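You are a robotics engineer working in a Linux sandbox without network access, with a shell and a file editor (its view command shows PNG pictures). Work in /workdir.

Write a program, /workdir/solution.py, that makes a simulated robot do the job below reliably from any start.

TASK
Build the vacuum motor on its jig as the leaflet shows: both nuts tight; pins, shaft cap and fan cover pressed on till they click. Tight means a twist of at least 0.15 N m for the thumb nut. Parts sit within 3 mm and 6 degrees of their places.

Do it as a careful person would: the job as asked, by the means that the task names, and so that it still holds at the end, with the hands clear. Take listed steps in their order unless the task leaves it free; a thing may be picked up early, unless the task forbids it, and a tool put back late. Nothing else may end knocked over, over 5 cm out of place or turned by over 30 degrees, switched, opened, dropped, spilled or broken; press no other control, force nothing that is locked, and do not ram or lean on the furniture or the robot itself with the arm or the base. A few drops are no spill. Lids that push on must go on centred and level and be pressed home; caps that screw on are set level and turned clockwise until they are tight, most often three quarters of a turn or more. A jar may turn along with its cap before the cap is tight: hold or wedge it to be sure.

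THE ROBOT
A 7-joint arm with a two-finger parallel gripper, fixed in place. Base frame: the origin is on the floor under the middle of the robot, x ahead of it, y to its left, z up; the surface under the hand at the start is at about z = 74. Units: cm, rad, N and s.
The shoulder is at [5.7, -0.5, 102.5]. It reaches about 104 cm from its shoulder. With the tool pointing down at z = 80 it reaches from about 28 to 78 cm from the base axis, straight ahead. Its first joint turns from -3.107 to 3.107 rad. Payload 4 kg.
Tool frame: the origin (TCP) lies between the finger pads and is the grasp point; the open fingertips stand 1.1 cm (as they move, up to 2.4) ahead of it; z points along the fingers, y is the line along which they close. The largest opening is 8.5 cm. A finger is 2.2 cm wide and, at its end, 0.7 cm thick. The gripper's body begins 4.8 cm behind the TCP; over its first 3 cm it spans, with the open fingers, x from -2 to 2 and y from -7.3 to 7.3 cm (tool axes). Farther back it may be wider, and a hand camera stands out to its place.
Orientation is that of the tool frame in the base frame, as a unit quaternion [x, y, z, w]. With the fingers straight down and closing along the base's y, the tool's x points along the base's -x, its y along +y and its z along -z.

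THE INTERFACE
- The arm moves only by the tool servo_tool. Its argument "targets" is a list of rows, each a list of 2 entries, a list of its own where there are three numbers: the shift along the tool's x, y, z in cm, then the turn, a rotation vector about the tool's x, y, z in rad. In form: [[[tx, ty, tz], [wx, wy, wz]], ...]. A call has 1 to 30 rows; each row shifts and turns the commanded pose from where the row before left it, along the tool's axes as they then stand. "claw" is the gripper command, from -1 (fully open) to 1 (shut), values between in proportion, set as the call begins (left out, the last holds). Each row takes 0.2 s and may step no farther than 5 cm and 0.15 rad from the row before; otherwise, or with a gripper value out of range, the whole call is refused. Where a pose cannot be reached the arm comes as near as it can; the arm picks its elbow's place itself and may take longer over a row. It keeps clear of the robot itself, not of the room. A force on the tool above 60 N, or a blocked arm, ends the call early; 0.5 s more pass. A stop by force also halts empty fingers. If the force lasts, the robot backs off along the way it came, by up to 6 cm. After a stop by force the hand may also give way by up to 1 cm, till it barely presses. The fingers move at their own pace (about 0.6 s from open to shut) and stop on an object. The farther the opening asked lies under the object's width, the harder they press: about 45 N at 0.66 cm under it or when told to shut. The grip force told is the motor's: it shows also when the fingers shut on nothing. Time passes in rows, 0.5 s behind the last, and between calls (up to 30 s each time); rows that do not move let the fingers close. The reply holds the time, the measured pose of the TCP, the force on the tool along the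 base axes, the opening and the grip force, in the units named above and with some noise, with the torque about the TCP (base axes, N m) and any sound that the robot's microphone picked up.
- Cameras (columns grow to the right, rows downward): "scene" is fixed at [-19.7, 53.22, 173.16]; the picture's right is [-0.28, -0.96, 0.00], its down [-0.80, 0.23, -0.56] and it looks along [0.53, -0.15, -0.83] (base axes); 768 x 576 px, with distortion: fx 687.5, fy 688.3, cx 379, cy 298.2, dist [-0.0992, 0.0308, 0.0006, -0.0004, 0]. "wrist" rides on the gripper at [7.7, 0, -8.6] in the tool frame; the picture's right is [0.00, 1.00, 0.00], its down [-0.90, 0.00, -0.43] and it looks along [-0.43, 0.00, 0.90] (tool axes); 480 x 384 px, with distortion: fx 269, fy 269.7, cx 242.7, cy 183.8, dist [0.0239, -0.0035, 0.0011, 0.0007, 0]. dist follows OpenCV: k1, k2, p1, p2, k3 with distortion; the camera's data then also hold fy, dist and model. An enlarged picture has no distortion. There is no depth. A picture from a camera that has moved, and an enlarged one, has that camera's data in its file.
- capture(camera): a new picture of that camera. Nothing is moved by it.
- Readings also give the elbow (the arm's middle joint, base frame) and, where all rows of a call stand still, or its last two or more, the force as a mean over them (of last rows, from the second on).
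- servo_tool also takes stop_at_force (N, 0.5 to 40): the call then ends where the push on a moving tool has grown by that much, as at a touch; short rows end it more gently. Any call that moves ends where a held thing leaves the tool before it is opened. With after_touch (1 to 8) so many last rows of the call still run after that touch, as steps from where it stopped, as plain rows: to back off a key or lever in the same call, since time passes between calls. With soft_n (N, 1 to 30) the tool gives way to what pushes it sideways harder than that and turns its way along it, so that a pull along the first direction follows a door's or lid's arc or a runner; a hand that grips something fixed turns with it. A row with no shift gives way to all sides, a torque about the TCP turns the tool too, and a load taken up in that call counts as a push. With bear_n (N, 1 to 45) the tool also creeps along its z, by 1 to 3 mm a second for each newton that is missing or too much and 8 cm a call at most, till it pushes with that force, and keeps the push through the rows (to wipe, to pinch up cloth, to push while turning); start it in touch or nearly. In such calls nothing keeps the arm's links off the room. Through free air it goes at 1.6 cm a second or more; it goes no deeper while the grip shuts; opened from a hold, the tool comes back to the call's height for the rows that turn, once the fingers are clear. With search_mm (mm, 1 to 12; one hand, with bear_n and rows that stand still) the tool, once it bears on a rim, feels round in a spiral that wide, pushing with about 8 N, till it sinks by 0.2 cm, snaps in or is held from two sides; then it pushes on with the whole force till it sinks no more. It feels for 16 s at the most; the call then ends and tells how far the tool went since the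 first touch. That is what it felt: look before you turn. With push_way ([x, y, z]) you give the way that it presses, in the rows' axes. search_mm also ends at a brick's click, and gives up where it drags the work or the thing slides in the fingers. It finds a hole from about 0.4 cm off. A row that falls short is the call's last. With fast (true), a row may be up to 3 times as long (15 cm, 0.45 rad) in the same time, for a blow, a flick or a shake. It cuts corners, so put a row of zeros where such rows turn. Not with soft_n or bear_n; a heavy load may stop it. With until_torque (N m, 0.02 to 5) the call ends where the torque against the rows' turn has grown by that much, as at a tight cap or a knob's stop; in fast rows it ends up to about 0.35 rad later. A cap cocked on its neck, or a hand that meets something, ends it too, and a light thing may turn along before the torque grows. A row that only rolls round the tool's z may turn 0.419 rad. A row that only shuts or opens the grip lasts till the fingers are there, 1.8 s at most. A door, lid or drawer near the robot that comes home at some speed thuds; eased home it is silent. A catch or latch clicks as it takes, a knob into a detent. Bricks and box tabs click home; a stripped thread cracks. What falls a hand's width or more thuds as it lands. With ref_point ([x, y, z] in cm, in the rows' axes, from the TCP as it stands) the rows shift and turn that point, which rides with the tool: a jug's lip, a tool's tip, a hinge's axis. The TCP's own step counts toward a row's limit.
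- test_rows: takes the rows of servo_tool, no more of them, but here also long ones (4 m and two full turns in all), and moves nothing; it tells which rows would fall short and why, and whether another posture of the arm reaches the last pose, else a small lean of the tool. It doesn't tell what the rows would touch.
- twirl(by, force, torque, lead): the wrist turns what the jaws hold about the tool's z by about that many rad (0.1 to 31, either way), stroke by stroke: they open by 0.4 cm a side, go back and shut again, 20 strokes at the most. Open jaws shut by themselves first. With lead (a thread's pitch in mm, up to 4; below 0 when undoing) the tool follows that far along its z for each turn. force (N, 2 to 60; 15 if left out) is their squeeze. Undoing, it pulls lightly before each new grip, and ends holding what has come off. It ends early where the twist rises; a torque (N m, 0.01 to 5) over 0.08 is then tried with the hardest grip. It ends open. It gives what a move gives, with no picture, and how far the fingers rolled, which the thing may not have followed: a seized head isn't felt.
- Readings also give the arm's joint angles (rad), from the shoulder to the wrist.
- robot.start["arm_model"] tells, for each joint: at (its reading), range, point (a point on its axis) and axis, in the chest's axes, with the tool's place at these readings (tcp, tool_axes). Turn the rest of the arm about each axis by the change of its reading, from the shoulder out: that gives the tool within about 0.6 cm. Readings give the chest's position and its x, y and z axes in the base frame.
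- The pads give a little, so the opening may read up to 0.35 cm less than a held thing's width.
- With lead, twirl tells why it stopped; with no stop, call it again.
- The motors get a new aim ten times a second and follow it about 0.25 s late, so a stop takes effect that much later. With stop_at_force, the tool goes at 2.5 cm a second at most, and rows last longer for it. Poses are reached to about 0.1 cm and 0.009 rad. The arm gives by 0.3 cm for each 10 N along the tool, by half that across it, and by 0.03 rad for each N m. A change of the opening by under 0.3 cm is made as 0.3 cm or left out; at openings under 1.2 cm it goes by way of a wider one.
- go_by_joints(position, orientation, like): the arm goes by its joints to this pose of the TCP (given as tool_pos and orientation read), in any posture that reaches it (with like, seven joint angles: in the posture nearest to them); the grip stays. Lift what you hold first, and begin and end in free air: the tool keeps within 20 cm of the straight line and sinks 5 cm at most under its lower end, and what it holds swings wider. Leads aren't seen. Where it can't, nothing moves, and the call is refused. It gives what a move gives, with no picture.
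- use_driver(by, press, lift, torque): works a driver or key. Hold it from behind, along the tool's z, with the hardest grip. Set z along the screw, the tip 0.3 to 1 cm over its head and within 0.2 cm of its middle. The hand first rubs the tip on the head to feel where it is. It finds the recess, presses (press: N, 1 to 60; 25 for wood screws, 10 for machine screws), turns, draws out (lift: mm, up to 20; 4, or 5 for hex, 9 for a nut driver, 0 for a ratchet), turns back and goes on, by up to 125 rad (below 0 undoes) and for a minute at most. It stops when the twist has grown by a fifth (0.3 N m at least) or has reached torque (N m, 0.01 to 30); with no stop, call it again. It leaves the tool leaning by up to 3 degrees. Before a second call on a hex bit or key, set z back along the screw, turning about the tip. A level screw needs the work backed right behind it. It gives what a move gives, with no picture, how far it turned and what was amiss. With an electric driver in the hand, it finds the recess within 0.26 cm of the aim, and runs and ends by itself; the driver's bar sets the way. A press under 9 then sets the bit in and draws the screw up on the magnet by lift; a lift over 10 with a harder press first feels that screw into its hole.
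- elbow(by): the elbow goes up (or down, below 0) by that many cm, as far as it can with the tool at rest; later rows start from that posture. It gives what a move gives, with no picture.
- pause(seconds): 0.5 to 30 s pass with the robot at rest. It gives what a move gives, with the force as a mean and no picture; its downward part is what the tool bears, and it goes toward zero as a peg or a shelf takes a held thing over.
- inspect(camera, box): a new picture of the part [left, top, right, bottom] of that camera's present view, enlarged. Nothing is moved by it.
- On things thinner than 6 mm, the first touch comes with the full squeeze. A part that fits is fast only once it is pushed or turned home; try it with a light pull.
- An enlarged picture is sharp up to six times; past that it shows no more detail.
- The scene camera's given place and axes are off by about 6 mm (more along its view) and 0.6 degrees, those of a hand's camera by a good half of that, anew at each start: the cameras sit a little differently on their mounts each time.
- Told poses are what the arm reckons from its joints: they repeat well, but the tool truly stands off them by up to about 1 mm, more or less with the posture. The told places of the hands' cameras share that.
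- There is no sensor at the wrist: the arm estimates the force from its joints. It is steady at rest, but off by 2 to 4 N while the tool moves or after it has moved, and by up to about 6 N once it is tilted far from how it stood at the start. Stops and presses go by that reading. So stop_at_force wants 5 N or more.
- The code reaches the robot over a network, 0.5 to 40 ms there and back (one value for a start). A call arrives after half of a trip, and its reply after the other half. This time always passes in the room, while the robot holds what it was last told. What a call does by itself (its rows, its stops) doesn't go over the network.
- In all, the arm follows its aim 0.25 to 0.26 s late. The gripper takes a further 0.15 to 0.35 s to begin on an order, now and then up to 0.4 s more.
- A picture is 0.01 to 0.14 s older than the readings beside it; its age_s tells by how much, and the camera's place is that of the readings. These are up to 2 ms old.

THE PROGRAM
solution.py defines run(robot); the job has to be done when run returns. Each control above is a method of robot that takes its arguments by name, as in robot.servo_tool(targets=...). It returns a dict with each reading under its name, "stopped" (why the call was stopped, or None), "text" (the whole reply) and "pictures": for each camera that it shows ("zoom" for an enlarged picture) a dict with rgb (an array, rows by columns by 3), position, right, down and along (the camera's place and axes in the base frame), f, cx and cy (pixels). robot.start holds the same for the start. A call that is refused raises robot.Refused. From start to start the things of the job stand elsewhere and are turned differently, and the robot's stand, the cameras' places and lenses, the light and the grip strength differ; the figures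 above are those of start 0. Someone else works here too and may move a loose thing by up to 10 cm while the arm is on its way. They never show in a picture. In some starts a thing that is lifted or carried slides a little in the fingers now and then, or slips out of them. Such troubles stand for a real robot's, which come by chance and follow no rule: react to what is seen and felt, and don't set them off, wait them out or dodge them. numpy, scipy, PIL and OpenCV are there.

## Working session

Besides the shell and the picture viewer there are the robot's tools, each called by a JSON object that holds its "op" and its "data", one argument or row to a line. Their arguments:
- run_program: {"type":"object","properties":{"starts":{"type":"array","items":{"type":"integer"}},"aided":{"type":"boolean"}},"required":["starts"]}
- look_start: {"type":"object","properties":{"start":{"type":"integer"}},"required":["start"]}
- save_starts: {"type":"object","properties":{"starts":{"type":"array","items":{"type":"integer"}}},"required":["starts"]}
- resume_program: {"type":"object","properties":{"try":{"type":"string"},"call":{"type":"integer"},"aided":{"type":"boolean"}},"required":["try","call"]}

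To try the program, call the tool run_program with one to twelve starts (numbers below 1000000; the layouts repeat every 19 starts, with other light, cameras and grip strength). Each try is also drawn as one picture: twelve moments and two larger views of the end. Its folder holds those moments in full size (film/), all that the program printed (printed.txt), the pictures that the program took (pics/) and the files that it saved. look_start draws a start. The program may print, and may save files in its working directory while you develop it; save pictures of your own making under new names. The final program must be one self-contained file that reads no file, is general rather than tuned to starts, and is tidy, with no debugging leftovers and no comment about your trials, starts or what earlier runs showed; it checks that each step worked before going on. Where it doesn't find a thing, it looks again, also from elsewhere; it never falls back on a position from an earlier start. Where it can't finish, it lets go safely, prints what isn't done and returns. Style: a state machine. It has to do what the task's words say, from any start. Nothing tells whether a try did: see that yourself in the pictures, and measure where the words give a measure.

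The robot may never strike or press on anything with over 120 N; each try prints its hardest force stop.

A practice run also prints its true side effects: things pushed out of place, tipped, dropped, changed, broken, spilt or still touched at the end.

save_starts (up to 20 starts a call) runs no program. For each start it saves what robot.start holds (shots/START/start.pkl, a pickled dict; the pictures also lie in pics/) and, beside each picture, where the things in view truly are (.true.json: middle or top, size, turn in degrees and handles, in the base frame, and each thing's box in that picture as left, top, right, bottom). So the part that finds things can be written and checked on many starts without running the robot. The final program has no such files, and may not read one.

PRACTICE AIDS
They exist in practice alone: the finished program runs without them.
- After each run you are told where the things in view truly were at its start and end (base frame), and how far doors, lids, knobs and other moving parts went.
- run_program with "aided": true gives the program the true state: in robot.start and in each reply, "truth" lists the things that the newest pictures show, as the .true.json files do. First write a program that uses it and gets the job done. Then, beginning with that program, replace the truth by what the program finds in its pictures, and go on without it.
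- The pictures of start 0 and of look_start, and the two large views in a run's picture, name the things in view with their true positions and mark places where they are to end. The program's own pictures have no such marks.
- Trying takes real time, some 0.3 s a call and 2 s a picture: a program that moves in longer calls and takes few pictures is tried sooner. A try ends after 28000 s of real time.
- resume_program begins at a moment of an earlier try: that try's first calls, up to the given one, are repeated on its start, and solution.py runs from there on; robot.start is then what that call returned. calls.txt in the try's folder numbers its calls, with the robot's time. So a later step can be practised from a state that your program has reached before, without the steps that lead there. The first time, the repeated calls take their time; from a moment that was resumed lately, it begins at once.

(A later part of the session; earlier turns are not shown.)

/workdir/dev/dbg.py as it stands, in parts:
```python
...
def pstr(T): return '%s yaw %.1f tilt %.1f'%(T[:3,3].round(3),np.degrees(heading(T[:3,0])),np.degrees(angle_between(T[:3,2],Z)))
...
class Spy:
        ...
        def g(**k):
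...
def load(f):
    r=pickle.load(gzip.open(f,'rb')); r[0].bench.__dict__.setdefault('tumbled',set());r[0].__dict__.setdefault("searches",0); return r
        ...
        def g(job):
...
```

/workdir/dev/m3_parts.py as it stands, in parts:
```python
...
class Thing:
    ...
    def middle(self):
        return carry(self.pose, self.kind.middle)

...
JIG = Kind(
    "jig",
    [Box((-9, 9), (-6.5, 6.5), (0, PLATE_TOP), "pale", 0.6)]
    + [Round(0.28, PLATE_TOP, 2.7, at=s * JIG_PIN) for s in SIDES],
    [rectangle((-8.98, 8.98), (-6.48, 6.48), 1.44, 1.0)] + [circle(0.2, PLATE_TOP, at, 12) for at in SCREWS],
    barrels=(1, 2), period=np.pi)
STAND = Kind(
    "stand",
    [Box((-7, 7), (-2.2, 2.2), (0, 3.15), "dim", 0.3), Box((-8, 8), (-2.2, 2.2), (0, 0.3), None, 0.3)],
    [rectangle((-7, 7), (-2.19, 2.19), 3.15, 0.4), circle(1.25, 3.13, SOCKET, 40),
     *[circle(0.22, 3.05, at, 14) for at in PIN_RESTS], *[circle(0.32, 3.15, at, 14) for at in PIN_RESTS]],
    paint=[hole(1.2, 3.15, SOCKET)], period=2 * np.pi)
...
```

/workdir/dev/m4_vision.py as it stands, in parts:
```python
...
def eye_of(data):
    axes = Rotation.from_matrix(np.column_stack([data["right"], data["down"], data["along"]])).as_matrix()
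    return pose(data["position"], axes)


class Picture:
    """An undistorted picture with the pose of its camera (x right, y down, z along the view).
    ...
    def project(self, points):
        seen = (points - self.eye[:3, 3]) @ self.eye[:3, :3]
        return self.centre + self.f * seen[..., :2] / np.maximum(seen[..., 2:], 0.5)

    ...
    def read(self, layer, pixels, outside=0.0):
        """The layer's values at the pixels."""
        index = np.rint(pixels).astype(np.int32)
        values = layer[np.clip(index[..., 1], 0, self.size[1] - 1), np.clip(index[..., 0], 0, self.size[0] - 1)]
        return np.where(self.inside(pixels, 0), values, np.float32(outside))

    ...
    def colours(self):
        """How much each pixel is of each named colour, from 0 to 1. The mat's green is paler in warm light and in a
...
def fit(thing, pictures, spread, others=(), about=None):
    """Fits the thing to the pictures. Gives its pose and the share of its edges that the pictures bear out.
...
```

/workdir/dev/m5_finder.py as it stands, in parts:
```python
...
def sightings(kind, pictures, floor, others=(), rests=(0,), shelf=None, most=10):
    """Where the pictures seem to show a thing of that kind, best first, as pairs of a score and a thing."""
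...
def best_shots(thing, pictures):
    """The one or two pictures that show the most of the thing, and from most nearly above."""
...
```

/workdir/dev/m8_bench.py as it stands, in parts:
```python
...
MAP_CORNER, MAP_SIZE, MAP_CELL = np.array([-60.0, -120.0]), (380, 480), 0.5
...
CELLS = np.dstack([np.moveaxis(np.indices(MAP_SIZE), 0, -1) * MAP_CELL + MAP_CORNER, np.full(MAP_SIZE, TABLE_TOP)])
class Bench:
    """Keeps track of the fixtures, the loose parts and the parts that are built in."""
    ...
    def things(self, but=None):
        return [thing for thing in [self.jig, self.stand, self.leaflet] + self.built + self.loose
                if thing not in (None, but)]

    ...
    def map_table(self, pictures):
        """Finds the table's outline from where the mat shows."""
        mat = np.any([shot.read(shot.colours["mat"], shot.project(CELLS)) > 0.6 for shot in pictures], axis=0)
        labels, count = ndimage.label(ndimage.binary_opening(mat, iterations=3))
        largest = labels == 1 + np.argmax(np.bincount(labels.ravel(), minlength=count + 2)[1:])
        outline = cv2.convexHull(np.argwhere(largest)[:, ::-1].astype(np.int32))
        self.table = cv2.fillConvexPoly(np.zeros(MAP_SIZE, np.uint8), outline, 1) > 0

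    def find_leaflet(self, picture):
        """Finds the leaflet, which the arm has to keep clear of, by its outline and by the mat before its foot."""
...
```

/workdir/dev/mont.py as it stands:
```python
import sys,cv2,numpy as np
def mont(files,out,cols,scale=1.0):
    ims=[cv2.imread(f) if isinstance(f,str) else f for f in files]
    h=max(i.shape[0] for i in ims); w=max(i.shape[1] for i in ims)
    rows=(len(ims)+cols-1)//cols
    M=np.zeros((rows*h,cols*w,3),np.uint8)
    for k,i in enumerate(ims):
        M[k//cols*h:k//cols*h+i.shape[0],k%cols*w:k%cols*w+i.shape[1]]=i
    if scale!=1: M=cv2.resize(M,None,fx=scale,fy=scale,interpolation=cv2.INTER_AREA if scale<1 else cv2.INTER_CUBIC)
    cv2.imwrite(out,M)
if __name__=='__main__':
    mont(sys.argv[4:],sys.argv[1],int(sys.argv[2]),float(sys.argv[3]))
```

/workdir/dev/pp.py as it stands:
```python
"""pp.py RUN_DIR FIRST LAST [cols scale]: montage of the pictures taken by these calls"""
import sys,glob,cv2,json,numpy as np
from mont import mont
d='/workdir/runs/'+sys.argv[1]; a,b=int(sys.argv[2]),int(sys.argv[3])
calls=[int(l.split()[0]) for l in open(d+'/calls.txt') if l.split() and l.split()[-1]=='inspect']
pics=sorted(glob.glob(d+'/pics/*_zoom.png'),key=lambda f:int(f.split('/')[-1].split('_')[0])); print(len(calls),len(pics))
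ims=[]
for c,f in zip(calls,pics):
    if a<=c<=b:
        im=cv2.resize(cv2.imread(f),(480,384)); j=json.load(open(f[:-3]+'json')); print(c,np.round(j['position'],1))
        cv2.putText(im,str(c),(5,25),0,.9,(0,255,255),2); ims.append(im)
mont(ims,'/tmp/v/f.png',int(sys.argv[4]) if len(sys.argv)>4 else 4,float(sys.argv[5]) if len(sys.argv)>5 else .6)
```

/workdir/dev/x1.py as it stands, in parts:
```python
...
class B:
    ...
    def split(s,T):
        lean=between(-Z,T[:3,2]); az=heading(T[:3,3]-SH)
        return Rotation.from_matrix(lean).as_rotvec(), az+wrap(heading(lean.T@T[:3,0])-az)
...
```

View /tmp/v/f.png

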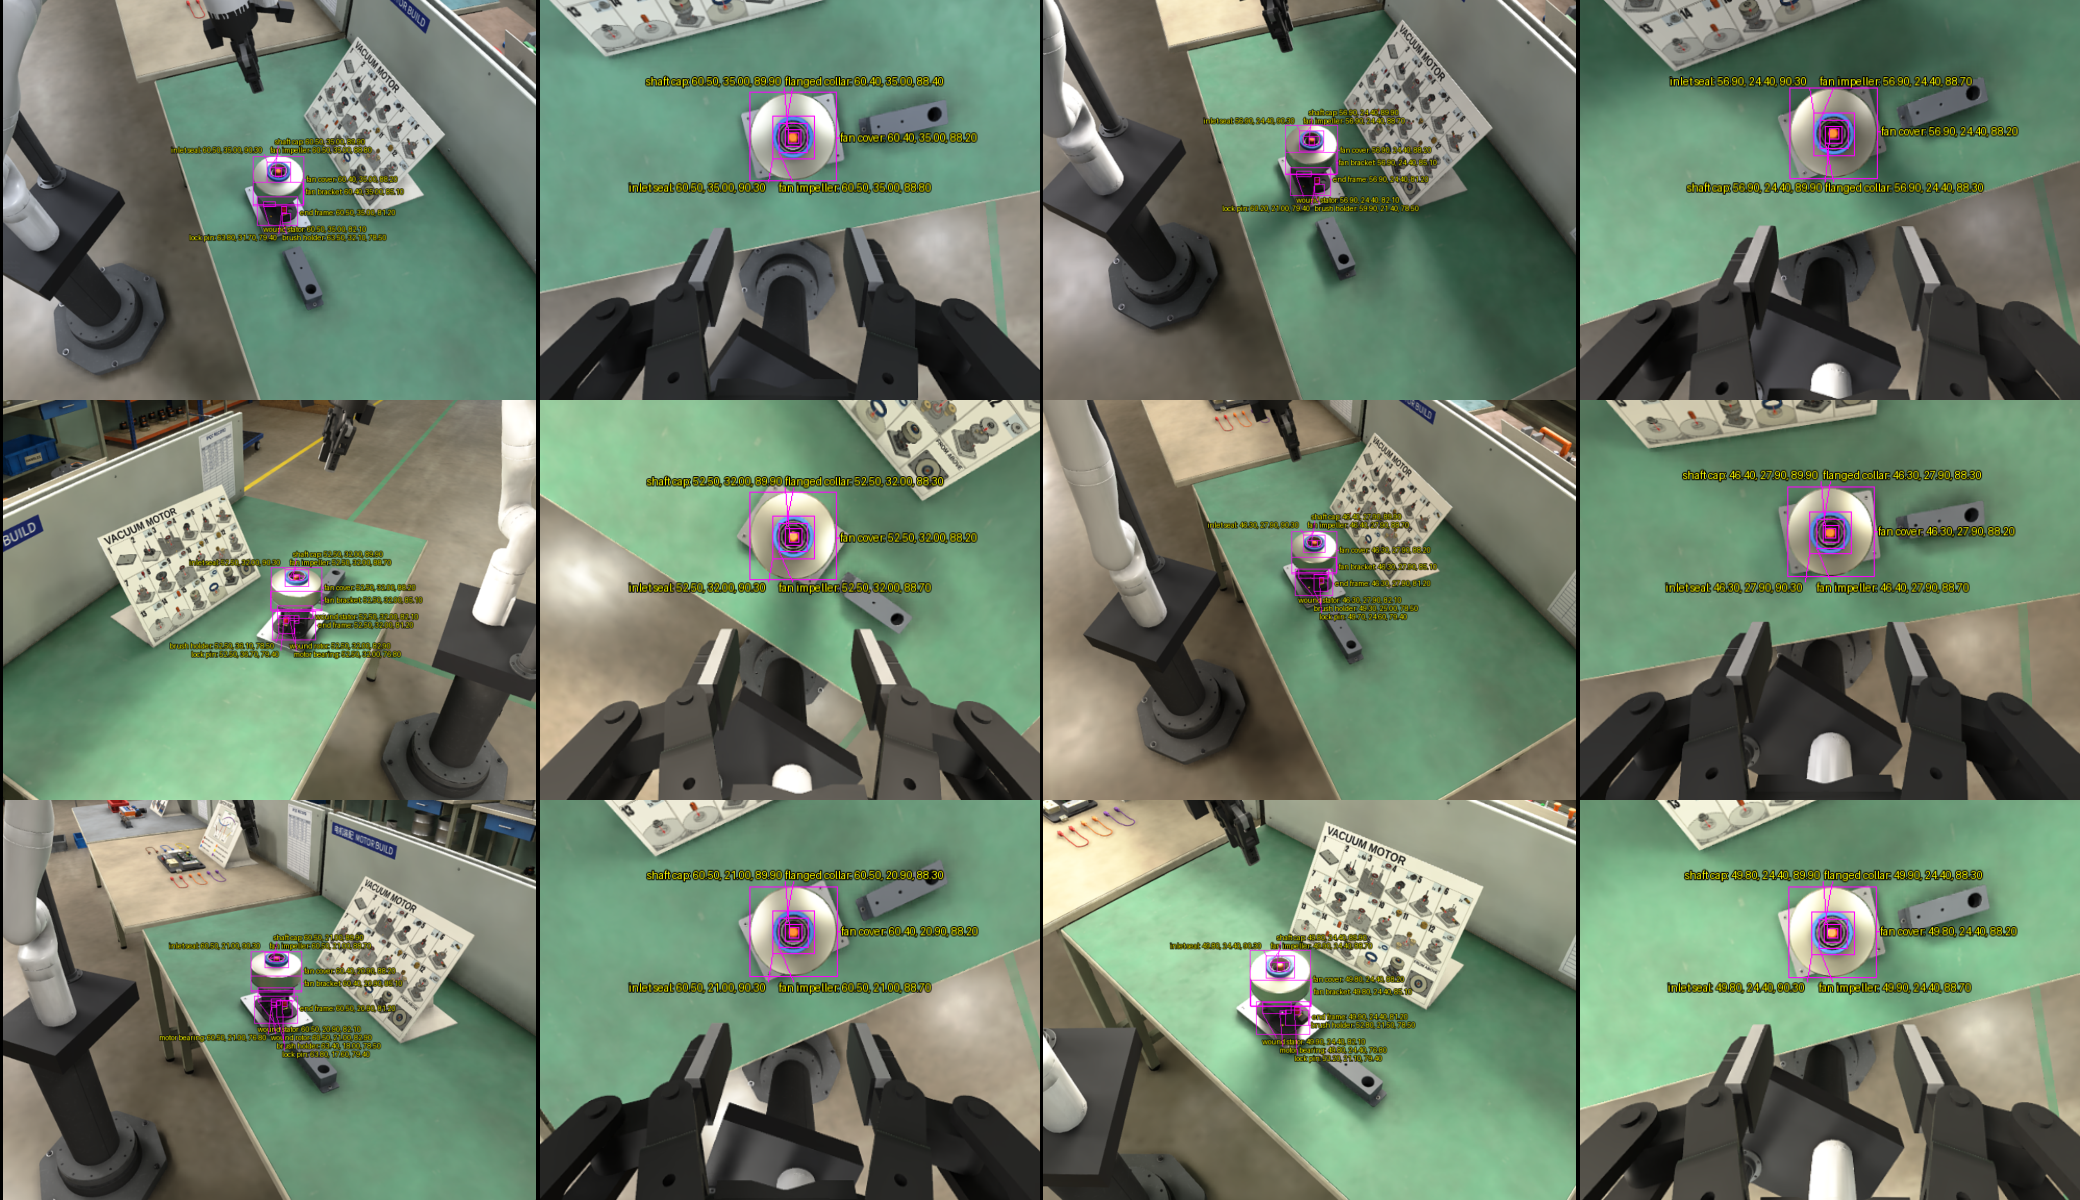

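{"op": "run_program", "data": {
  "starts": [161,162,163,164,165,166]
}}

```text
start 161: the program ran to its end; ended at 1811 s after 808 calls; force stops 0; side effects: none; picture: runs/066_start161/film.png
truly, at the start (base frame, cm): end frame middle [26.5, 37.6, 79.8], turned -19.0 degrees; wound stator middle [14.3, 50.4, 76.3], turned 85.0 degrees; wound rotor middle [53.9, 17.3, 76.0], turned -137.0 degrees; fan bracket middle [28.0, 61.2, 75.5], turned -99.0 degrees; shaft spacer middle [61.7, 45.0, 74.5], turned -91.0 degrees; fan impeller middle [43.7, 48.0, 75.0], turned -179.0 degrees; flanged collar middle [82.7, 31.9, 74.5], turned -86.0 degrees; inlet seal middle [69.3, 23.0, 74.5], turned 65.0 degrees; motor bearing middle [35.8, 32.0, 74.4], turned 164.0 degrees; brush holder middle [56.6, 12.1, 74.7], turned -142.0 degrees; motor bearing middle [56.4, 2.3, 74.4], turned 109.0 degrees; brush holder middle [41.7, 25.2, 74.7], turned 3.0 degrees; shaft cap middle [43.1, 15.3, 74.7], turned 76.0 degrees; fan cover middle [89.0, 10.6, 76.7], turned 12.0 degrees; lock pin middle [50.3, 31.2, 76.0], turned -66.0 degrees; lock pin middle [61.1, 35.7, 74.6], turned 104.0 degrees
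truly, at the end (base frame, cm): end frame middle [49.8, 31.5, 81.2], turned -44.0 degrees; wound stator middle [49.9, 31.5, 82.1], turned 135.0 degrees; wound rotor middle [49.8, 31.5, 82.9], turned 121.0 degrees; fan bracket middle [49.8, 31.5, 85.1], turned -45.0 degrees; fan impeller middle [49.8, 31.5, 88.7], turned 171.0 degrees; flanged collar middle [49.8, 31.6, 88.3], turned -88.0 degrees; inlet seal middle [49.8, 31.5, 90.3], turned 96.0 degrees; motor bearing middle [49.8, 31.5, 76.8], turned 135.0 degrees; brush holder middle [46.8, 34.4, 78.5], turned 137.0 degrees; shaft cap middle [49.8, 31.6, 89.9], turned -105.0 degrees; fan cover middle [49.8, 31.5, 88.2], turned 43.0 degrees; lock pin middle [46.5, 34.8, 79.4], turned -169.0 degrees
end frame: done
lower bearing: done
stator: done
rotor: done
first brush holder: done
second brush holder: done
first lock pin: done
second lock pin: done
fan bracket: done
upper bearing: done
first thumb nut: done
second thumb nut: done
spacer: done
impeller: done
collar: done
shaft cap: done
fan cover: done
inlet seal: done
The motor is built.

start 162: the program ran to its end; ended at 2037 s after 929 calls; force stops 0; side effects: none; picture: runs/066_start162/film.png
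truly, at the start (base frame, cm): end frame middle [57.3, 39.7, 79.8], turned 94.0 degrees; wound stator middle [60.1, 59.0, 76.3], turned 24.0 degrees; wound rotor middle [51.4, -20.6, 76.0], turned 23.0 degrees; fan bracket middle [78.1, 51.6, 75.5], turned -76.0 degrees; shaft spacer middle [47.6, 24.6, 74.5], turned -169.0 degrees; fan impeller middle [74.9, 34.6, 75.0], turned -49.0 degrees; flanged collar middle [72.6, -1.9, 74.5], turned -142.0 degrees; inlet seal middle [81.8, -6.6, 74.5], turned 12.0 degrees; motor bearing middle [70.2, -13.7, 74.4], turned 158.0 degrees; brush holder middle [75.5, 6.1, 74.7], turned -10.0 degrees; motor bearing middle [52.2, 25.6, 74.4], turned -162.0 degrees; brush holder middle [55.8, -1.4, 74.7], turned -59.0 degrees; shaft cap middle [59.1, 24.1, 74.7], turned -65.0 degrees; fan cover middle [72.9, -27.3, 76.7], turned 137.0 degrees; lock pin middle [68.7, 18.4, 76.0], turned -124.0 degrees; lock pin middle [83.0, 24.0, 74.6], turned -152.0 degrees
truly, at the end (base frame, cm): end frame middle [67.5, 16.9, 81.2], turned 90.0 degrees; wound stator middle [67.5, 16.9, 82.1], turned -90.0 degrees; fan bracket middle [67.5, 17.0, 85.1], turned -90.0 degrees; fan impeller middle [67.5, 16.9, 88.8], turned -64.0 degrees; flanged collar middle [67.5, 16.9, 88.4], turned -103.0 degrees; inlet seal middle [67.5, 17.0, 90.3], turned 27.0 degrees; brush holder middle [67.5, 12.8, 78.5], turned -91.0 degrees; shaft cap middle [67.5, 16.9, 89.9], turned 141.0 degrees; fan cover middle [67.5, 17.0, 88.2], turned 166.0 degrees; lock pin middle [67.5, 12.2, 79.4], turned -32.0 degrees
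end frame: done
lower bearing: done
stator: the place isn't free
stator: done
rotor: done
first brush holder: done
second brush holder: done
first lock pin: done
second lock pin: done
fan bracket: the fingers did not get the fan bracket
fan bracket: the fan bracket doesn't show anywhere
fan bracket: done
upper bearing: done
first thumb nut: done
second thumb nut: done
spacer: done
impeller: done
collar: done
shaft cap: done
fan cover: done
inlet seal: done
The motor is built.

start 163: the program ran to its end; ended at 1738 s after 775 calls; force stops 0; side effects: none; picture: runs/066_start163/film.png
truly, at the start (base frame, cm): end frame middle [16.5, 47.2, 79.8], turned 147.0 degrees; wound stator middle [6.6, 62.7, 76.3], turned 60.0 degrees; wound rotor middle [50.3, 13.7, 76.0], turned 143.0 degrees; fan bracket middle [25.2, 66.5, 75.5], turned 64.0 degrees; shaft spacer middle [61.5, 5.6, 74.5], turned 82.0 degrees; fan impeller middle [42.7, 51.1, 75.0], turned 136.0 degrees; flanged collar middle [69.1, 2.6, 74.5], turned -134.0 degrees; inlet seal middle [66.5, 29.4, 74.5], turned 38.0 degrees; motor bearing middle [71.4, 16.3, 74.4], turned 11.0 degrees; brush holder middle [40.9, 19.7, 74.7], turned -10.0 degrees; motor bearing middle [49.4, 22.7, 74.4], turned -84.0 degrees; brush holder middle [58.2, -1.7, 74.7], turned 142.0 degrees; shaft cap middle [33.6, 32.4, 74.7], turned -32.0 degrees; fan cover middle [85.2, 12.5, 76.7], turned 0.0 degrees; lock pin middle [49.9, 30.3, 76.0], turned 69.0 degrees; lock pin middle [68.3, 11.2, 74.6], turned -102.0 degrees
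truly, at the end (base frame, cm): end frame middle [46.3, 35.0, 81.2], turned -46.0 degrees; wound stator middle [46.3, 35.1, 82.1], turned -45.0 degrees; wound rotor middle [46.3, 35.0, 82.9], turned 59.0 degrees; fan bracket middle [46.3, 35.0, 85.1], turned -45.0 degrees; fan impeller middle [46.3, 34.9, 88.7], turned 121.0 degrees; flanged collar middle [46.3, 35.0, 88.3], turned -105.0 degrees; inlet seal middle [46.3, 35.0, 90.3], turned 53.0 degrees; brush holder middle [49.3, 32.0, 78.5], turned -45.0 degrees; motor bearing middle [46.3, 35.0, 76.8], turned 7.0 degrees; shaft cap middle [46.3, 34.9, 89.9], turned 135.0 degrees; fan cover middle [46.3, 35.0, 88.2], turned 30.0 degrees; lock pin middle [49.6, 31.7, 79.4], turned -157.0 degrees
end frame: done
lower bearing: done
stator: done
rotor: done
first brush holder: done
second brush holder: done
first lock pin: done
second lock pin: done
fan bracket: done
upper bearing: done
first thumb nut: done
second thumb nut: done
spacer: done
impeller: done
collar: done
shaft cap: done
fan cover: done
inlet seal: done
The motor is built.

start 164: the program ran to its end; ended at 1878 s after 854 calls; force stops 0; side effects: none; picture: runs/066_start164/film.png
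truly, at the start (base frame, cm): end frame middle [34.2, 30.3, 79.8], turned -177.0 degrees; wound stator middle [16.2, 39.5, 76.3], turned 40.0 degrees; wound rotor middle [75.1, 20.9, 76.0], turned 70.0 degrees; fan bracket middle [29.7, 61.7, 75.5], turned -154.0 degrees; shaft spacer middle [43.9, 23.7, 74.5], turned -111.0 degrees; fan impeller middle [47.0, 53.0, 75.0], turned -83.0 degrees; flanged collar middle [67.5, 2.8, 74.5], turned -86.0 degrees; inlet seal middle [66.4, 21.7, 74.5], turned 75.0 degrees; motor bearing middle [54.6, 2.7, 74.4], turned 60.0 degrees; brush holder middle [49.8, 13.5, 74.7], turned -21.0 degrees; motor bearing middle [68.8, -9.3, 74.4], turned 174.0 degrees; brush holder middle [58.4, 38.6, 74.7], turned -180.0 degrees; shaft cap middle [57.8, 14.2, 74.7], turned 26.0 degrees; fan cover middle [98.6, 17.3, 76.7], turned 29.0 degrees; lock pin middle [60.1, -5.9, 74.6], turned 88.0 degrees; lock pin middle [55.8, 27.8, 76.0], turned 176.0 degrees
truly, at the end (base frame, cm): end frame middle [53.4, 28.0, 81.2], turned 135.0 degrees; wound stator middle [53.4, 28.0, 82.1], turned -44.0 degrees; fan bracket middle [53.4, 28.0, 85.1], turned 136.0 degrees; fan impeller middle [53.4, 28.0, 88.8], turned -97.0 degrees; flanged collar middle [53.4, 28.0, 88.4], turned -67.0 degrees; inlet seal middle [53.4, 28.0, 90.3], turned 93.0 degrees; motor bearing middle [53.4, 28.0, 76.8], turned -47.0 degrees; brush holder middle [56.4, 25.1, 78.5], turned -44.0 degrees; shaft cap middle [53.4, 28.0, 89.9], turned -90.0 degrees; fan cover middle [53.4, 28.0, 88.2], turned 120.0 degrees; lock pin middle [56.7, 24.7, 79.4], turned 45.0 degrees
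end frame: done
lower bearing: done
stator: done
rotor: the rotor left the fingers
rotor: done
first brush holder: done
second brush holder: done
first lock pin: done
second lock pin: done
fan bracket: done
upper bearing: done
first thumb nut: done
second thumb nut: done
spacer: done
impeller: done
collar: done
shaft cap: done
fan cover: done
inlet seal: done
The motor is built.

start 165: the program ran to its end; ended at 939 s after 507 calls; force stops 0; side effects: vm end on the floor; picture: runs/066_start165/film.png
truly, at the start (base frame, cm): end frame middle [37.8, 27.8, 79.8], turned -114.0 degrees; wound stator middle [30.0, 39.8, 76.3], turned 170.0 degrees; wound rotor middle [82.6, 14.8, 76.0], turned -116.0 degrees; fan bracket middle [44.0, 61.2, 75.5], turned 100.0 degrees; shaft spacer middle [54.1, 4.0, 74.5], turned -18.0 degrees; fan impeller middle [48.5, 42.5, 75.0], turned -49.0 degrees; flanged collar middle [65.1, 17.0, 74.5], turned -157.0 degrees; inlet seal middle [69.3, 25.6, 74.5], turned -148.0 degrees; motor bearing middle [74.9, -2.6, 74.4], turned 33.0 degrees; brush holder middle [45.3, 16.7, 74.7], turned 74.0 degrees; motor bearing middle [92.8, 6.7, 74.4], turned -59.0 degrees; brush holder middle [64.8, 34.9, 74.7], turned 167.0 degrees; shaft cap middle [58.5, 8.9, 74.7], turned 63.0 degrees; fan cover middle [90.5, -9.6, 76.7], turned 81.0 degrees; lock pin middle [61.2, 5.6, 74.6], turned -79.0 degrees; lock pin middle [57.5, 22.9, 76.0], turned 72.0 degrees
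truly, at the end (base frame, cm): end frame middle [55.2, -15.1, 5.8], turned -141.0 degrees; wound stator middle [30.0, 39.8, 76.3], turned 170.0 degrees; wound rotor middle [82.6, 14.8, 76.0], turned -116.0 degrees; fan bracket middle [44.0, 61.2, 75.5], turned 100.0 degrees; shaft spacer middle [54.1, 4.0, 74.5], turned -18.0 degrees; fan impeller middle [48.5, 42.5, 75.0], turned -49.0 degrees; flanged collar middle [65.1, 17.0, 74.5], turned -157.0 degrees; inlet seal middle [69.3, 25.6, 74.5], turned -148.0 degrees; motor bearing middle [74.9, -2.6, 74.4], turned 33.0 degrees; brush holder middle [45.3, 16.7, 74.7], turned 74.0 degrees; motor bearing middle [92.8, 6.7, 74.4], turned -59.0 degrees; brush holder middle [64.8, 34.9, 74.7], turned 167.0 degrees; shaft cap middle [58.5, 8.9, 74.7], turned 63.0 degrees; fan cover middle [90.5, -9.6, 76.7], turned 81.0 degrees; lock pin middle [61.2, 5.6, 74.6], turned -79.0 degrees; lock pin middle [57.5, 22.9, 76.0], turned 72.0 degrees
end frame: the end frame doesn't show anywhere
end frame: the end frame doesn't show anywhere
end frame: the end frame doesn't show anywhere
end frame: the end frame doesn't show anywhere
end frame: the end frame doesn't show anywhere
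end frame: the end frame doesn't show anywhere
end frame: the end frame doesn't show anywhere
end frame: the end frame doesn't show anywhere
end frame: the end frame doesn't show anywhere
Not done: end frame, lower bearing, stator, rotor, first brush holder, second brush holder, first lock pin, second lock pin, fan bracket, upper bearing, first thumb nut, second thumb nut, spacer, impeller, collar, shaft cap, fan cover, inlet seal

start 166: the program ran to its end; ended at 1829 s after 811 calls; force stops 0; side effects: none; picture: runs/066_start166/film.png
truly, at the start (base frame, cm): end frame middle [34.1, 24.2, 79.8], turned 61.0 degrees; wound stator middle [25.0, 33.6, 76.3], turned 126.0 degrees; wound rotor middle [44.1, 13.7, 76.0], turned 125.0 degrees; fan bracket middle [32.2, 54.6, 75.5], turned 171.0 degrees; shaft spacer middle [53.0, -4.2, 74.5], turned -103.0 degrees; fan impeller middle [45.3, 40.6, 75.0], turned -18.0 degrees; flanged collar middle [61.2, 31.5, 74.5], turned -16.0 degrees; inlet seal middle [73.7, 13.9, 74.5], turned -18.0 degrees; motor bearing middle [87.3, 16.9, 74.4], turned -99.0 degrees; brush holder middle [57.3, 7.0, 74.7], turned 21.0 degrees; motor bearing middle [65.1, 26.8, 74.4], turned 0.0 degrees; brush holder middle [56.8, 36.1, 74.7], turned -147.0 degrees; shaft cap middle [69.9, -10.0, 74.7], turned -86.0 degrees; fan cover middle [81.7, -20.5, 76.7], turned -52.0 degrees; lock pin middle [67.8, -14.2, 74.6], turned -157.0 degrees; lock pin middle [85.7, 8.8, 74.6], turned 97.0 degrees
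truly, at the end (base frame, cm): end frame middle [53.4, 20.9, 81.2], turned -44.0 degrees; wound stator middle [53.4, 20.9, 82.1], turned 135.0 degrees; fan bracket middle [53.4, 20.8, 85.1], turned 135.0 degrees; fan impeller middle [53.4, 20.9, 88.7], turned -32.0 degrees; flanged collar middle [53.4, 20.9, 88.3], turned -12.0 degrees; inlet seal middle [53.4, 20.9, 90.3], turned -3.0 degrees; brush holder middle [56.3, 17.9, 78.5], turned -44.0 degrees; shaft cap middle [53.4, 20.9, 89.9], turned 149.0 degrees; fan cover middle [53.4, 20.8, 88.2], turned -6.0 degrees; lock pin middle [56.7, 17.6, 79.4], turned -165.0 degrees
end frame: done
lower bearing: the bearing doesn't show under the fingers
lower bearing: done
stator: done
rotor: done
first brush holder: done
second brush holder: done
first lock pin: done
second lock pin: done
fan bracket: done
upper bearing: done
first thumb nut: done
second thumb nut: done
spacer: done
impeller: done
collar: done
shaft cap: done
fan cover: done
inlet seal: done
The motor is built.
```

```bash
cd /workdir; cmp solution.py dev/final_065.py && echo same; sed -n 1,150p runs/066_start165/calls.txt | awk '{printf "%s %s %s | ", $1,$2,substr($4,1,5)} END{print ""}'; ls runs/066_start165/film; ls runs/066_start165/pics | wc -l
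```

```text
same
1 0.0 inspe | 2 5.8 go_by | 3 10.0 go_by | 4 10.0 inspe | 5 10.0 inspe | 6 11.8 servo | 7 11.8 inspe | 8 11.8 inspe | 9 13.2 servo | 10 13.2 inspe | 11 13.3 inspe | 12 15.2 go_by | 13 15.3 inspe | 14 15.3 inspe | 15 17.8 go_by | 16 17.9 inspe | 17 17.9 inspe | 18 19.6 servo | 19 19.6 inspe | 20 19.7 inspe | 21 21.4 servo | 22 21.4 inspe | 23 21.5 inspe | 24 23.2 servo | 25 23.2 inspe | 26 23.3 inspe | 27 24.9 servo | 28 24.9 inspe | 29 25.0 inspe | 30 27.3 go_by | 31 27.4 inspe | 32 27.4 inspe | 33 30.0 go_by | 34 30.0 inspe | 35 30.0 inspe | 36 31.6 servo | 37 31.6 inspe | 38 31.6 inspe | 39 48.5 servo | 40 51.6 servo | 41 51.6 inspe | 42 51.6 inspe | 43 53.2 servo | 44 53.2 inspe | 45 58.3 go_by | 46 58.3 inspe | 47 60.6 go_by | 48 63.0 go_by | 49 63.0 inspe | 50 63.0 inspe | 51 65.8 servo | 52 65.8 inspe | 53 67.8 go_by | 54 67.8 inspe | 55 67.8 inspe | 56 97.9 inspe | 57 103.8 servo | 58 103.8 inspe | 59 103.9 inspe | 60 106.5 go_by | 61 106.6 inspe | 62 106.6 inspe | 63 108.0 servo | 64 108.0 inspe | 65 108.0 inspe | 66 110.1 go_by | 67 110.1 inspe | 68 110.2 inspe | 69 112.7 go_by | 70 112.8 inspe | 71 112.8 inspe | 72 114.3 servo | 73 114.4 inspe | 74 114.4 inspe | 75 116.2 servo | 76 116.2 inspe | 77 116.2 inspe | 78 118.0 servo | 79 118.0 inspe | 80 118.1 inspe | 81 119.4 servo | 82 119.5 inspe | 83 119.5 inspe | 84 122.5 go_by | 85 122.5 inspe | 86 122.5 inspe | 87 125.8 go_by | 88 125.8 inspe | 89 125.9 inspe | 90 159.4 servo | 91 159.4 inspe | 92 162.8 servo | 93 162.9 inspe | 94 174.6 servo | 95 179.5 servo | 96 179.5 inspe | 97 181.3 servo | 98 182.7 servo | 99 183.8 servo | 100 183.8 inspe | 101 184.9 servo | 102 191.2 servo | 103 191.2 inspe | 104 191.4 inspe | 105 192.6 servo | 106 193.7 servo | 107 195.9 servo | 108 197.0 servo | 109 198.3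 servo | 110 204.7 servo | 111 204.7 inspe | 112 209.2 go_by | 113 213.8 go_by | 114 213.8 inspe | 115 217.2 servo | 116 217.2 inspe | 117 222.1 go_by | 118 227.4 go_by | 119 227.4 inspe | 120 232.2 servo | 121 232.2 inspe | 122 232.2 inspe | 123 235.5 servo | 124 235.5 inspe | 125 235.6 inspe | 126 242.1 go_by | 127 242.1 inspe | 128 242.1 inspe | 129 277.7 servo | 130 277.7 inspe | 131 277.7 inspe | 132 280.5 go_by | 133 280.5 inspe | 134 280.6 inspe | 135 281.9 servo | 136 282.0 inspe | 137 282.0 inspe | 138 284.7 go_by | 139 284.7 inspe | 140 284.7 inspe | 141 288.0 go_by | 142 288.0 inspe | 143 288.1 inspe | 144 289.8 servo | 145 289.8 inspe | 146 289.8 inspe | 147 291.7 servo | 148 291.8 inspe | 149 291.8 inspe | 150 293.6 servo | 
00_0s.png
01_18s.png
02_58s.png
03_104s.png
04_159s.png
05_194s.png
06_278s.png
07_358s.png
08_512s.png
09_623s.png
10_790s.png
11_939s.png
642
```

View /workdir/runs/066_start165/film.png

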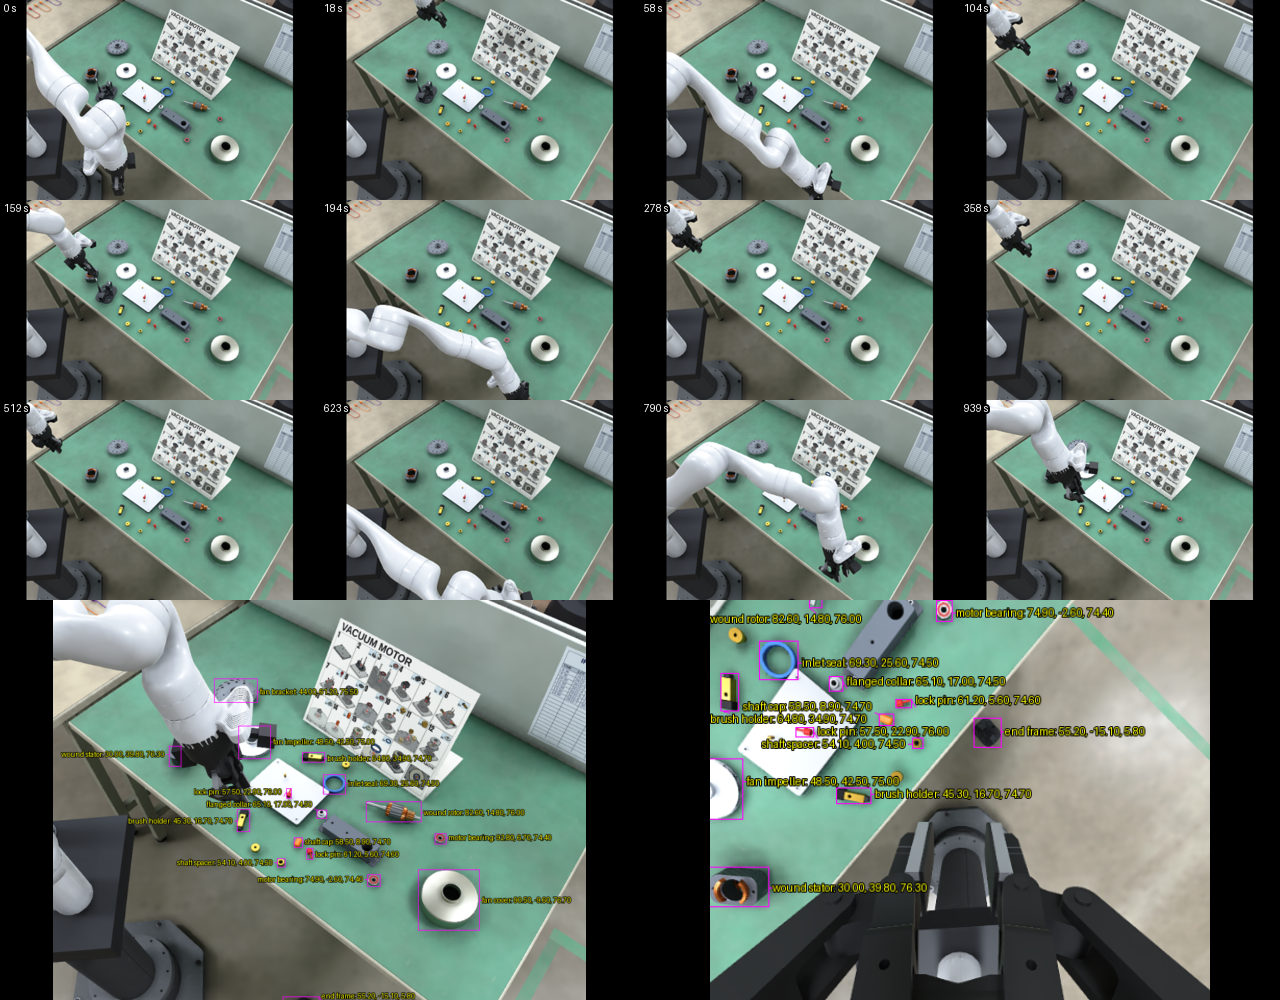

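```bash
cd /workdir/dev; ./py pp.py 066_start165 91 116 4 0.8; cat > _t.py <<'EOF'
from dbg import *
import glob,json,sys
def pics(run,upto):
    d='/workdir/runs/'+run
    calls=[int(l.split()[0]) for l in open(d+'/calls.txt') if l.split() and l.split()[-1]=='inspect']
    fs=sorted(glob.glob(d+'/pics/*_zoom.png'),key=lambda f:int(f.split('/')[-1].split('_')[0]))
    out=[]
    for c,f in zip(calls,fs):
        if c>upto: break
        j=json.load(open(f[:-3]+'json')); j['rgb']=cv2.imread(f)[...,::-1].copy(); out.append((c,Picture(j,eye_of(j))))
    return out
if __name__=='__main__':
    P=pics('066_start165',89)
    P=[(c,p) for c,p in P if not 39<c<56]
    use=[(c,p) for c,p in P if p.eye[2,3]<140 and np.mean(p.colours['mat']>.5)>.1]
    print([c for c,_ in use])
    b=Bench(None); b.map_table([p for _,p in use])
    mat=np.any([s.read(s.colours['mat'],s.project(CELLS))>0.6 for _,s in use],axis=0)
    im=np.dstack([mat*255,b.table*120,mat*0]).astype(np.uint8)[::-1,::-1].copy()
    cv2.imwrite('/tmp/v/g.png',cv2.resize(im,None,fx=2,fy=2,interpolation=cv2.INTER_NEAREST))
    for c,s in use:
        m=s.read(s.colours['mat'],s.project(CELLS))>0.6; pts=CELLS[m]
        print(c,s.eye[:3,3].round(0),m.sum(),(pts[:,0]+pts[:,1]<50).sum())
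EOF
./py _t.py
```

```text
319 319
91 [ 37.6  28.1 107. ]
93 [ 24.   27.7 103.5]
96 [44.1 42.2 85.9]
100 [44.3 42.4 82. ]
103 [ 67.8 -24.7  85.2]
104 [ 67.8 -24.7  85.2]
111 [ 70.8 -18.4 100.5]
114 [ 71.9 -37.6 107.2]
116 [ 60.  -40.6 100.5]
[4, 5, 7, 8, 10, 11, 13, 14, 16, 17, 19, 20, 22, 23, 25, 26, 28, 29, 31, 32, 34, 35, 37, 38, 58, 59, 61, 62, 64, 65, 67, 70, 71, 73, 74, 76, 77, 79, 80, 82, 83, 85, 86, 88, 89]
4 [ 17.  39. 116.] 1507 0
5 [ 17.  39. 116.] 2859 0
7 [ 22.  58. 116.] 2706 0
8 [ 22.  58. 116.] 3366 0
10 [ 24.  64. 116.] 1414 0
11 [ 24.  64. 116.] 5509 0
13 [ 53.  52. 116.] 5556 0
14 [ 53.  52. 116.] 2353 0
16 [ 50.  49. 116.] 3686 0
17 [ 50.  49. 116.] 2621 0
19 [ 39.  36. 116.] 3802 0
20 [ 39.  36. 116.] 2411 0
22 [ 43.  15. 116.] 2523 0
23 [ 43.  15. 116.] 1929 45
25 [ 62.  22. 116.] 2716 0
26 [ 62.  22. 116.] 3277 3
28 [ 67.  25. 116.] 927 0
29 [ 67.  25. 116.] 3970 0
31 [ 76.  -6. 116.] 6073 0
32 [ 76.  -6. 116.] 2583 0
34 [ 72.  -5. 116.] 3366 0
35 [ 72.  -5. 116.] 2417 60
37 [ 55.  -4. 116.] 2563 0
38 [ 55.  -4. 116.] 831 103
58 [ 25.  35. 115.] 2341 0
59 [ 25.  35. 115.] 2537 0
61 [ 35.  53. 115.] 3767 0
62 [ 35.  53. 115.] 2861 0
64 [ 38.  58. 115.] 3884 0
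65 [ 38.  58. 115.] 4856 0
67 [ 63.  40. 115.] 2567 0
70 [ 60.  38. 115.] 2822 0
71 [ 60.  38. 115.] 2300 0
73 [ 46.  28. 115.] 2805 0
74 [ 46.  28. 115.] 2588 0
76 [ 45.   6. 115.] 2269 0
77 [ 45.   6. 115.] 954 77
79 [ 65.   9. 115.] 2614 0
80 [ 65.   9. 115.] 2989 19
82 [ 71.  10. 115.] 2351 0
83 [ 71.  10. 115.] 4794 0
85 [ 73. -21. 115.] 4260 0
86 [ 73. -21. 115.] 879 43
88 [ 69. -20. 115.] 3092 0
89 [ 69. -20. 115.] 698 134
```

View /tmp/v/f.png

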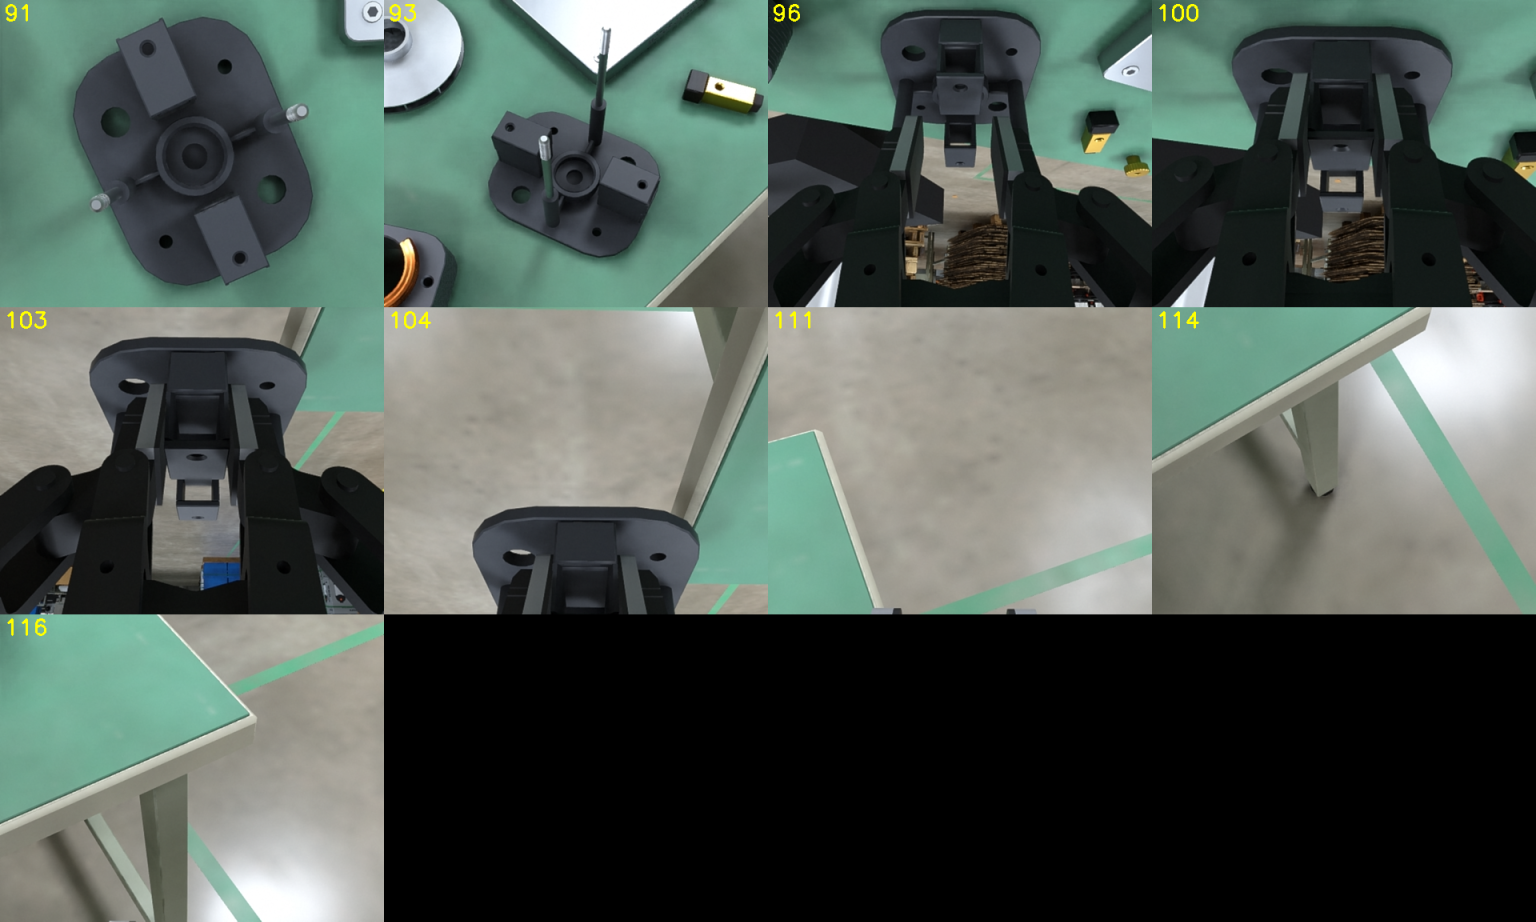

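View /tmp/v/g.png

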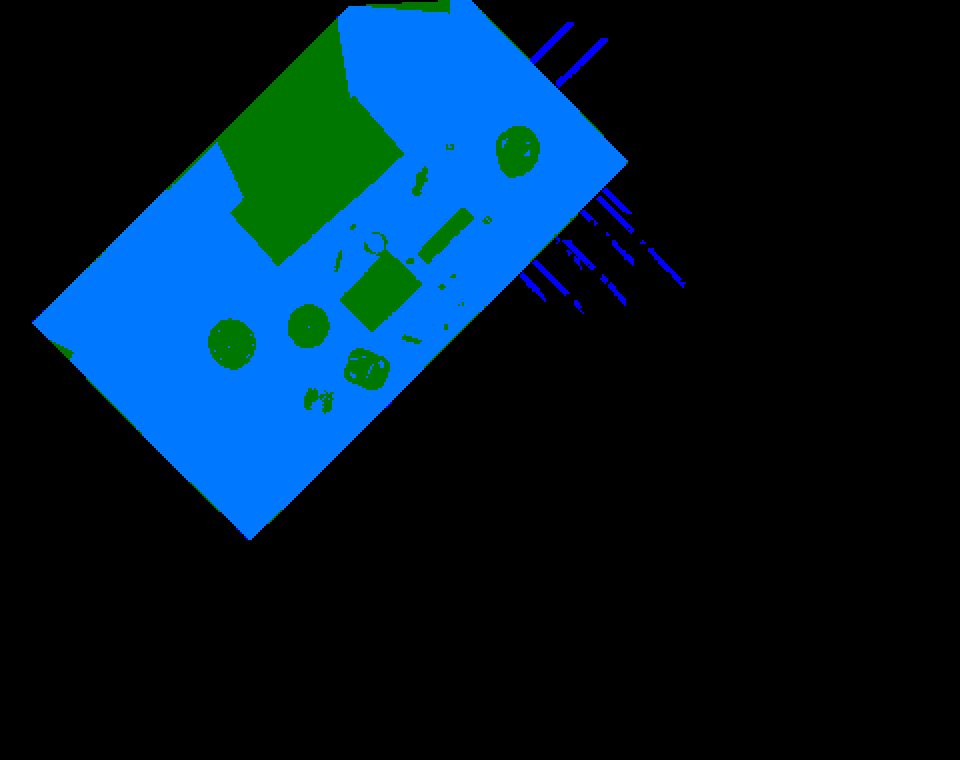

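```bash
cd /workdir/dev; cp _t.py rp.py; ./py pp.py 066_start165 34 55 4 0.8 >/dev/null; cat > _t.py <<'EOF'
from rp import *
P=pics('066_start165',55)
use=[p for c,p in P if 1<c<39 and np.mean(p.colours['mat']>.5)>.1]
b=Bench(None); b.find_leaflet(P[0][1]); b.map_table([P[0][1]]); print('leaflet',b.leaflet and pstr(b.leaflet.pose))
for kind in (JIG,STAND):
    for s,t in sightings(kind,use,74.,b.things()): 
        ij=((t.middle[:2]-MAP_CORNER)/MAP_CELL).round().astype(int)
        print(kind.name,'%.2f'%s,pstr(t.pose),b.table[tuple(ij)],'borne %.2f'%fit(t,best_shots(t,use),(.1,.1,.03,0,0,.02))[1])
EOF
./py _t.py
```

```text
leaflet [77.518 34.699 74.019] yaw -48.4 tilt 60.0
jig 0.30 [ 79.428 -36.196  74.   ] yaw 134.4 tilt 0.0 False borne 0.30
jig 0.26 [56.763 24.685 73.998] yaw 134.7 tilt 0.0 True borne 0.27
jig 0.24 [79.878 88.254 73.999] yaw 134.0 tilt 0.0 False borne 0.24
jig 0.17 [72.938 47.407 74.   ] yaw 134.5 tilt 0.0 True borne 0.12
jig 0.15 [56.163 28.291 74.001] yaw 45.7 tilt 0.0 True borne 0.20
jig 0.10 [60.402 24.472 73.999] yaw 38.1 tilt 0.0 True borne 0.15
jig 0.09 [61.247 19.707 74.001] yaw 130.9 tilt 0.0 True borne 0.13
jig 0.08 [73.739 50.559 74.   ] yaw 40.7 tilt 0.0 True borne 0.20
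jig 0.07 [92.845 28.958 73.998] yaw 41.0 tilt 0.0 True borne 0.21
jig 0.04 [71.613 12.181 73.999] yaw 135.4 tilt 0.0 True borne 0.10
stand 0.41 [70.485  8.538 73.997] yaw -45.0 tilt 0.0 True borne 0.40
stand 0.27 [31.445 96.098 74.   ] yaw -135.4 tilt 0.0 False borne 0.27
stand 0.12 [ 3.191 67.095 74.002] yaw -130.8 tilt 0.0 False borne 0.18
stand 0.11 [72.645  9.547 73.998] yaw -69.8 tilt 0.0 True borne 0.14
stand 0.09 [30.441 35.496 73.997] yaw 103.3 tilt 0.0 True borne 0.11
stand 0.09 [33.494 28.199 74.001] yaw 43.8 tilt 0.0 True borne 0.10
stand 0.06 [34.301 27.439 73.999] yaw 58.6 tilt 0.0 True borne 0.12
stand 0.06 [26.16  41.876 73.999] yaw -23.5 tilt 0.0 True borne 0.10
stand 0.04 [55.119 19.496 73.994] yaw 133.7 tilt 0.0 True borne 0.17
stand 0.04 [39.202 26.452 74.003] yaw 82.4 tilt 0.0 True borne 0.06
```

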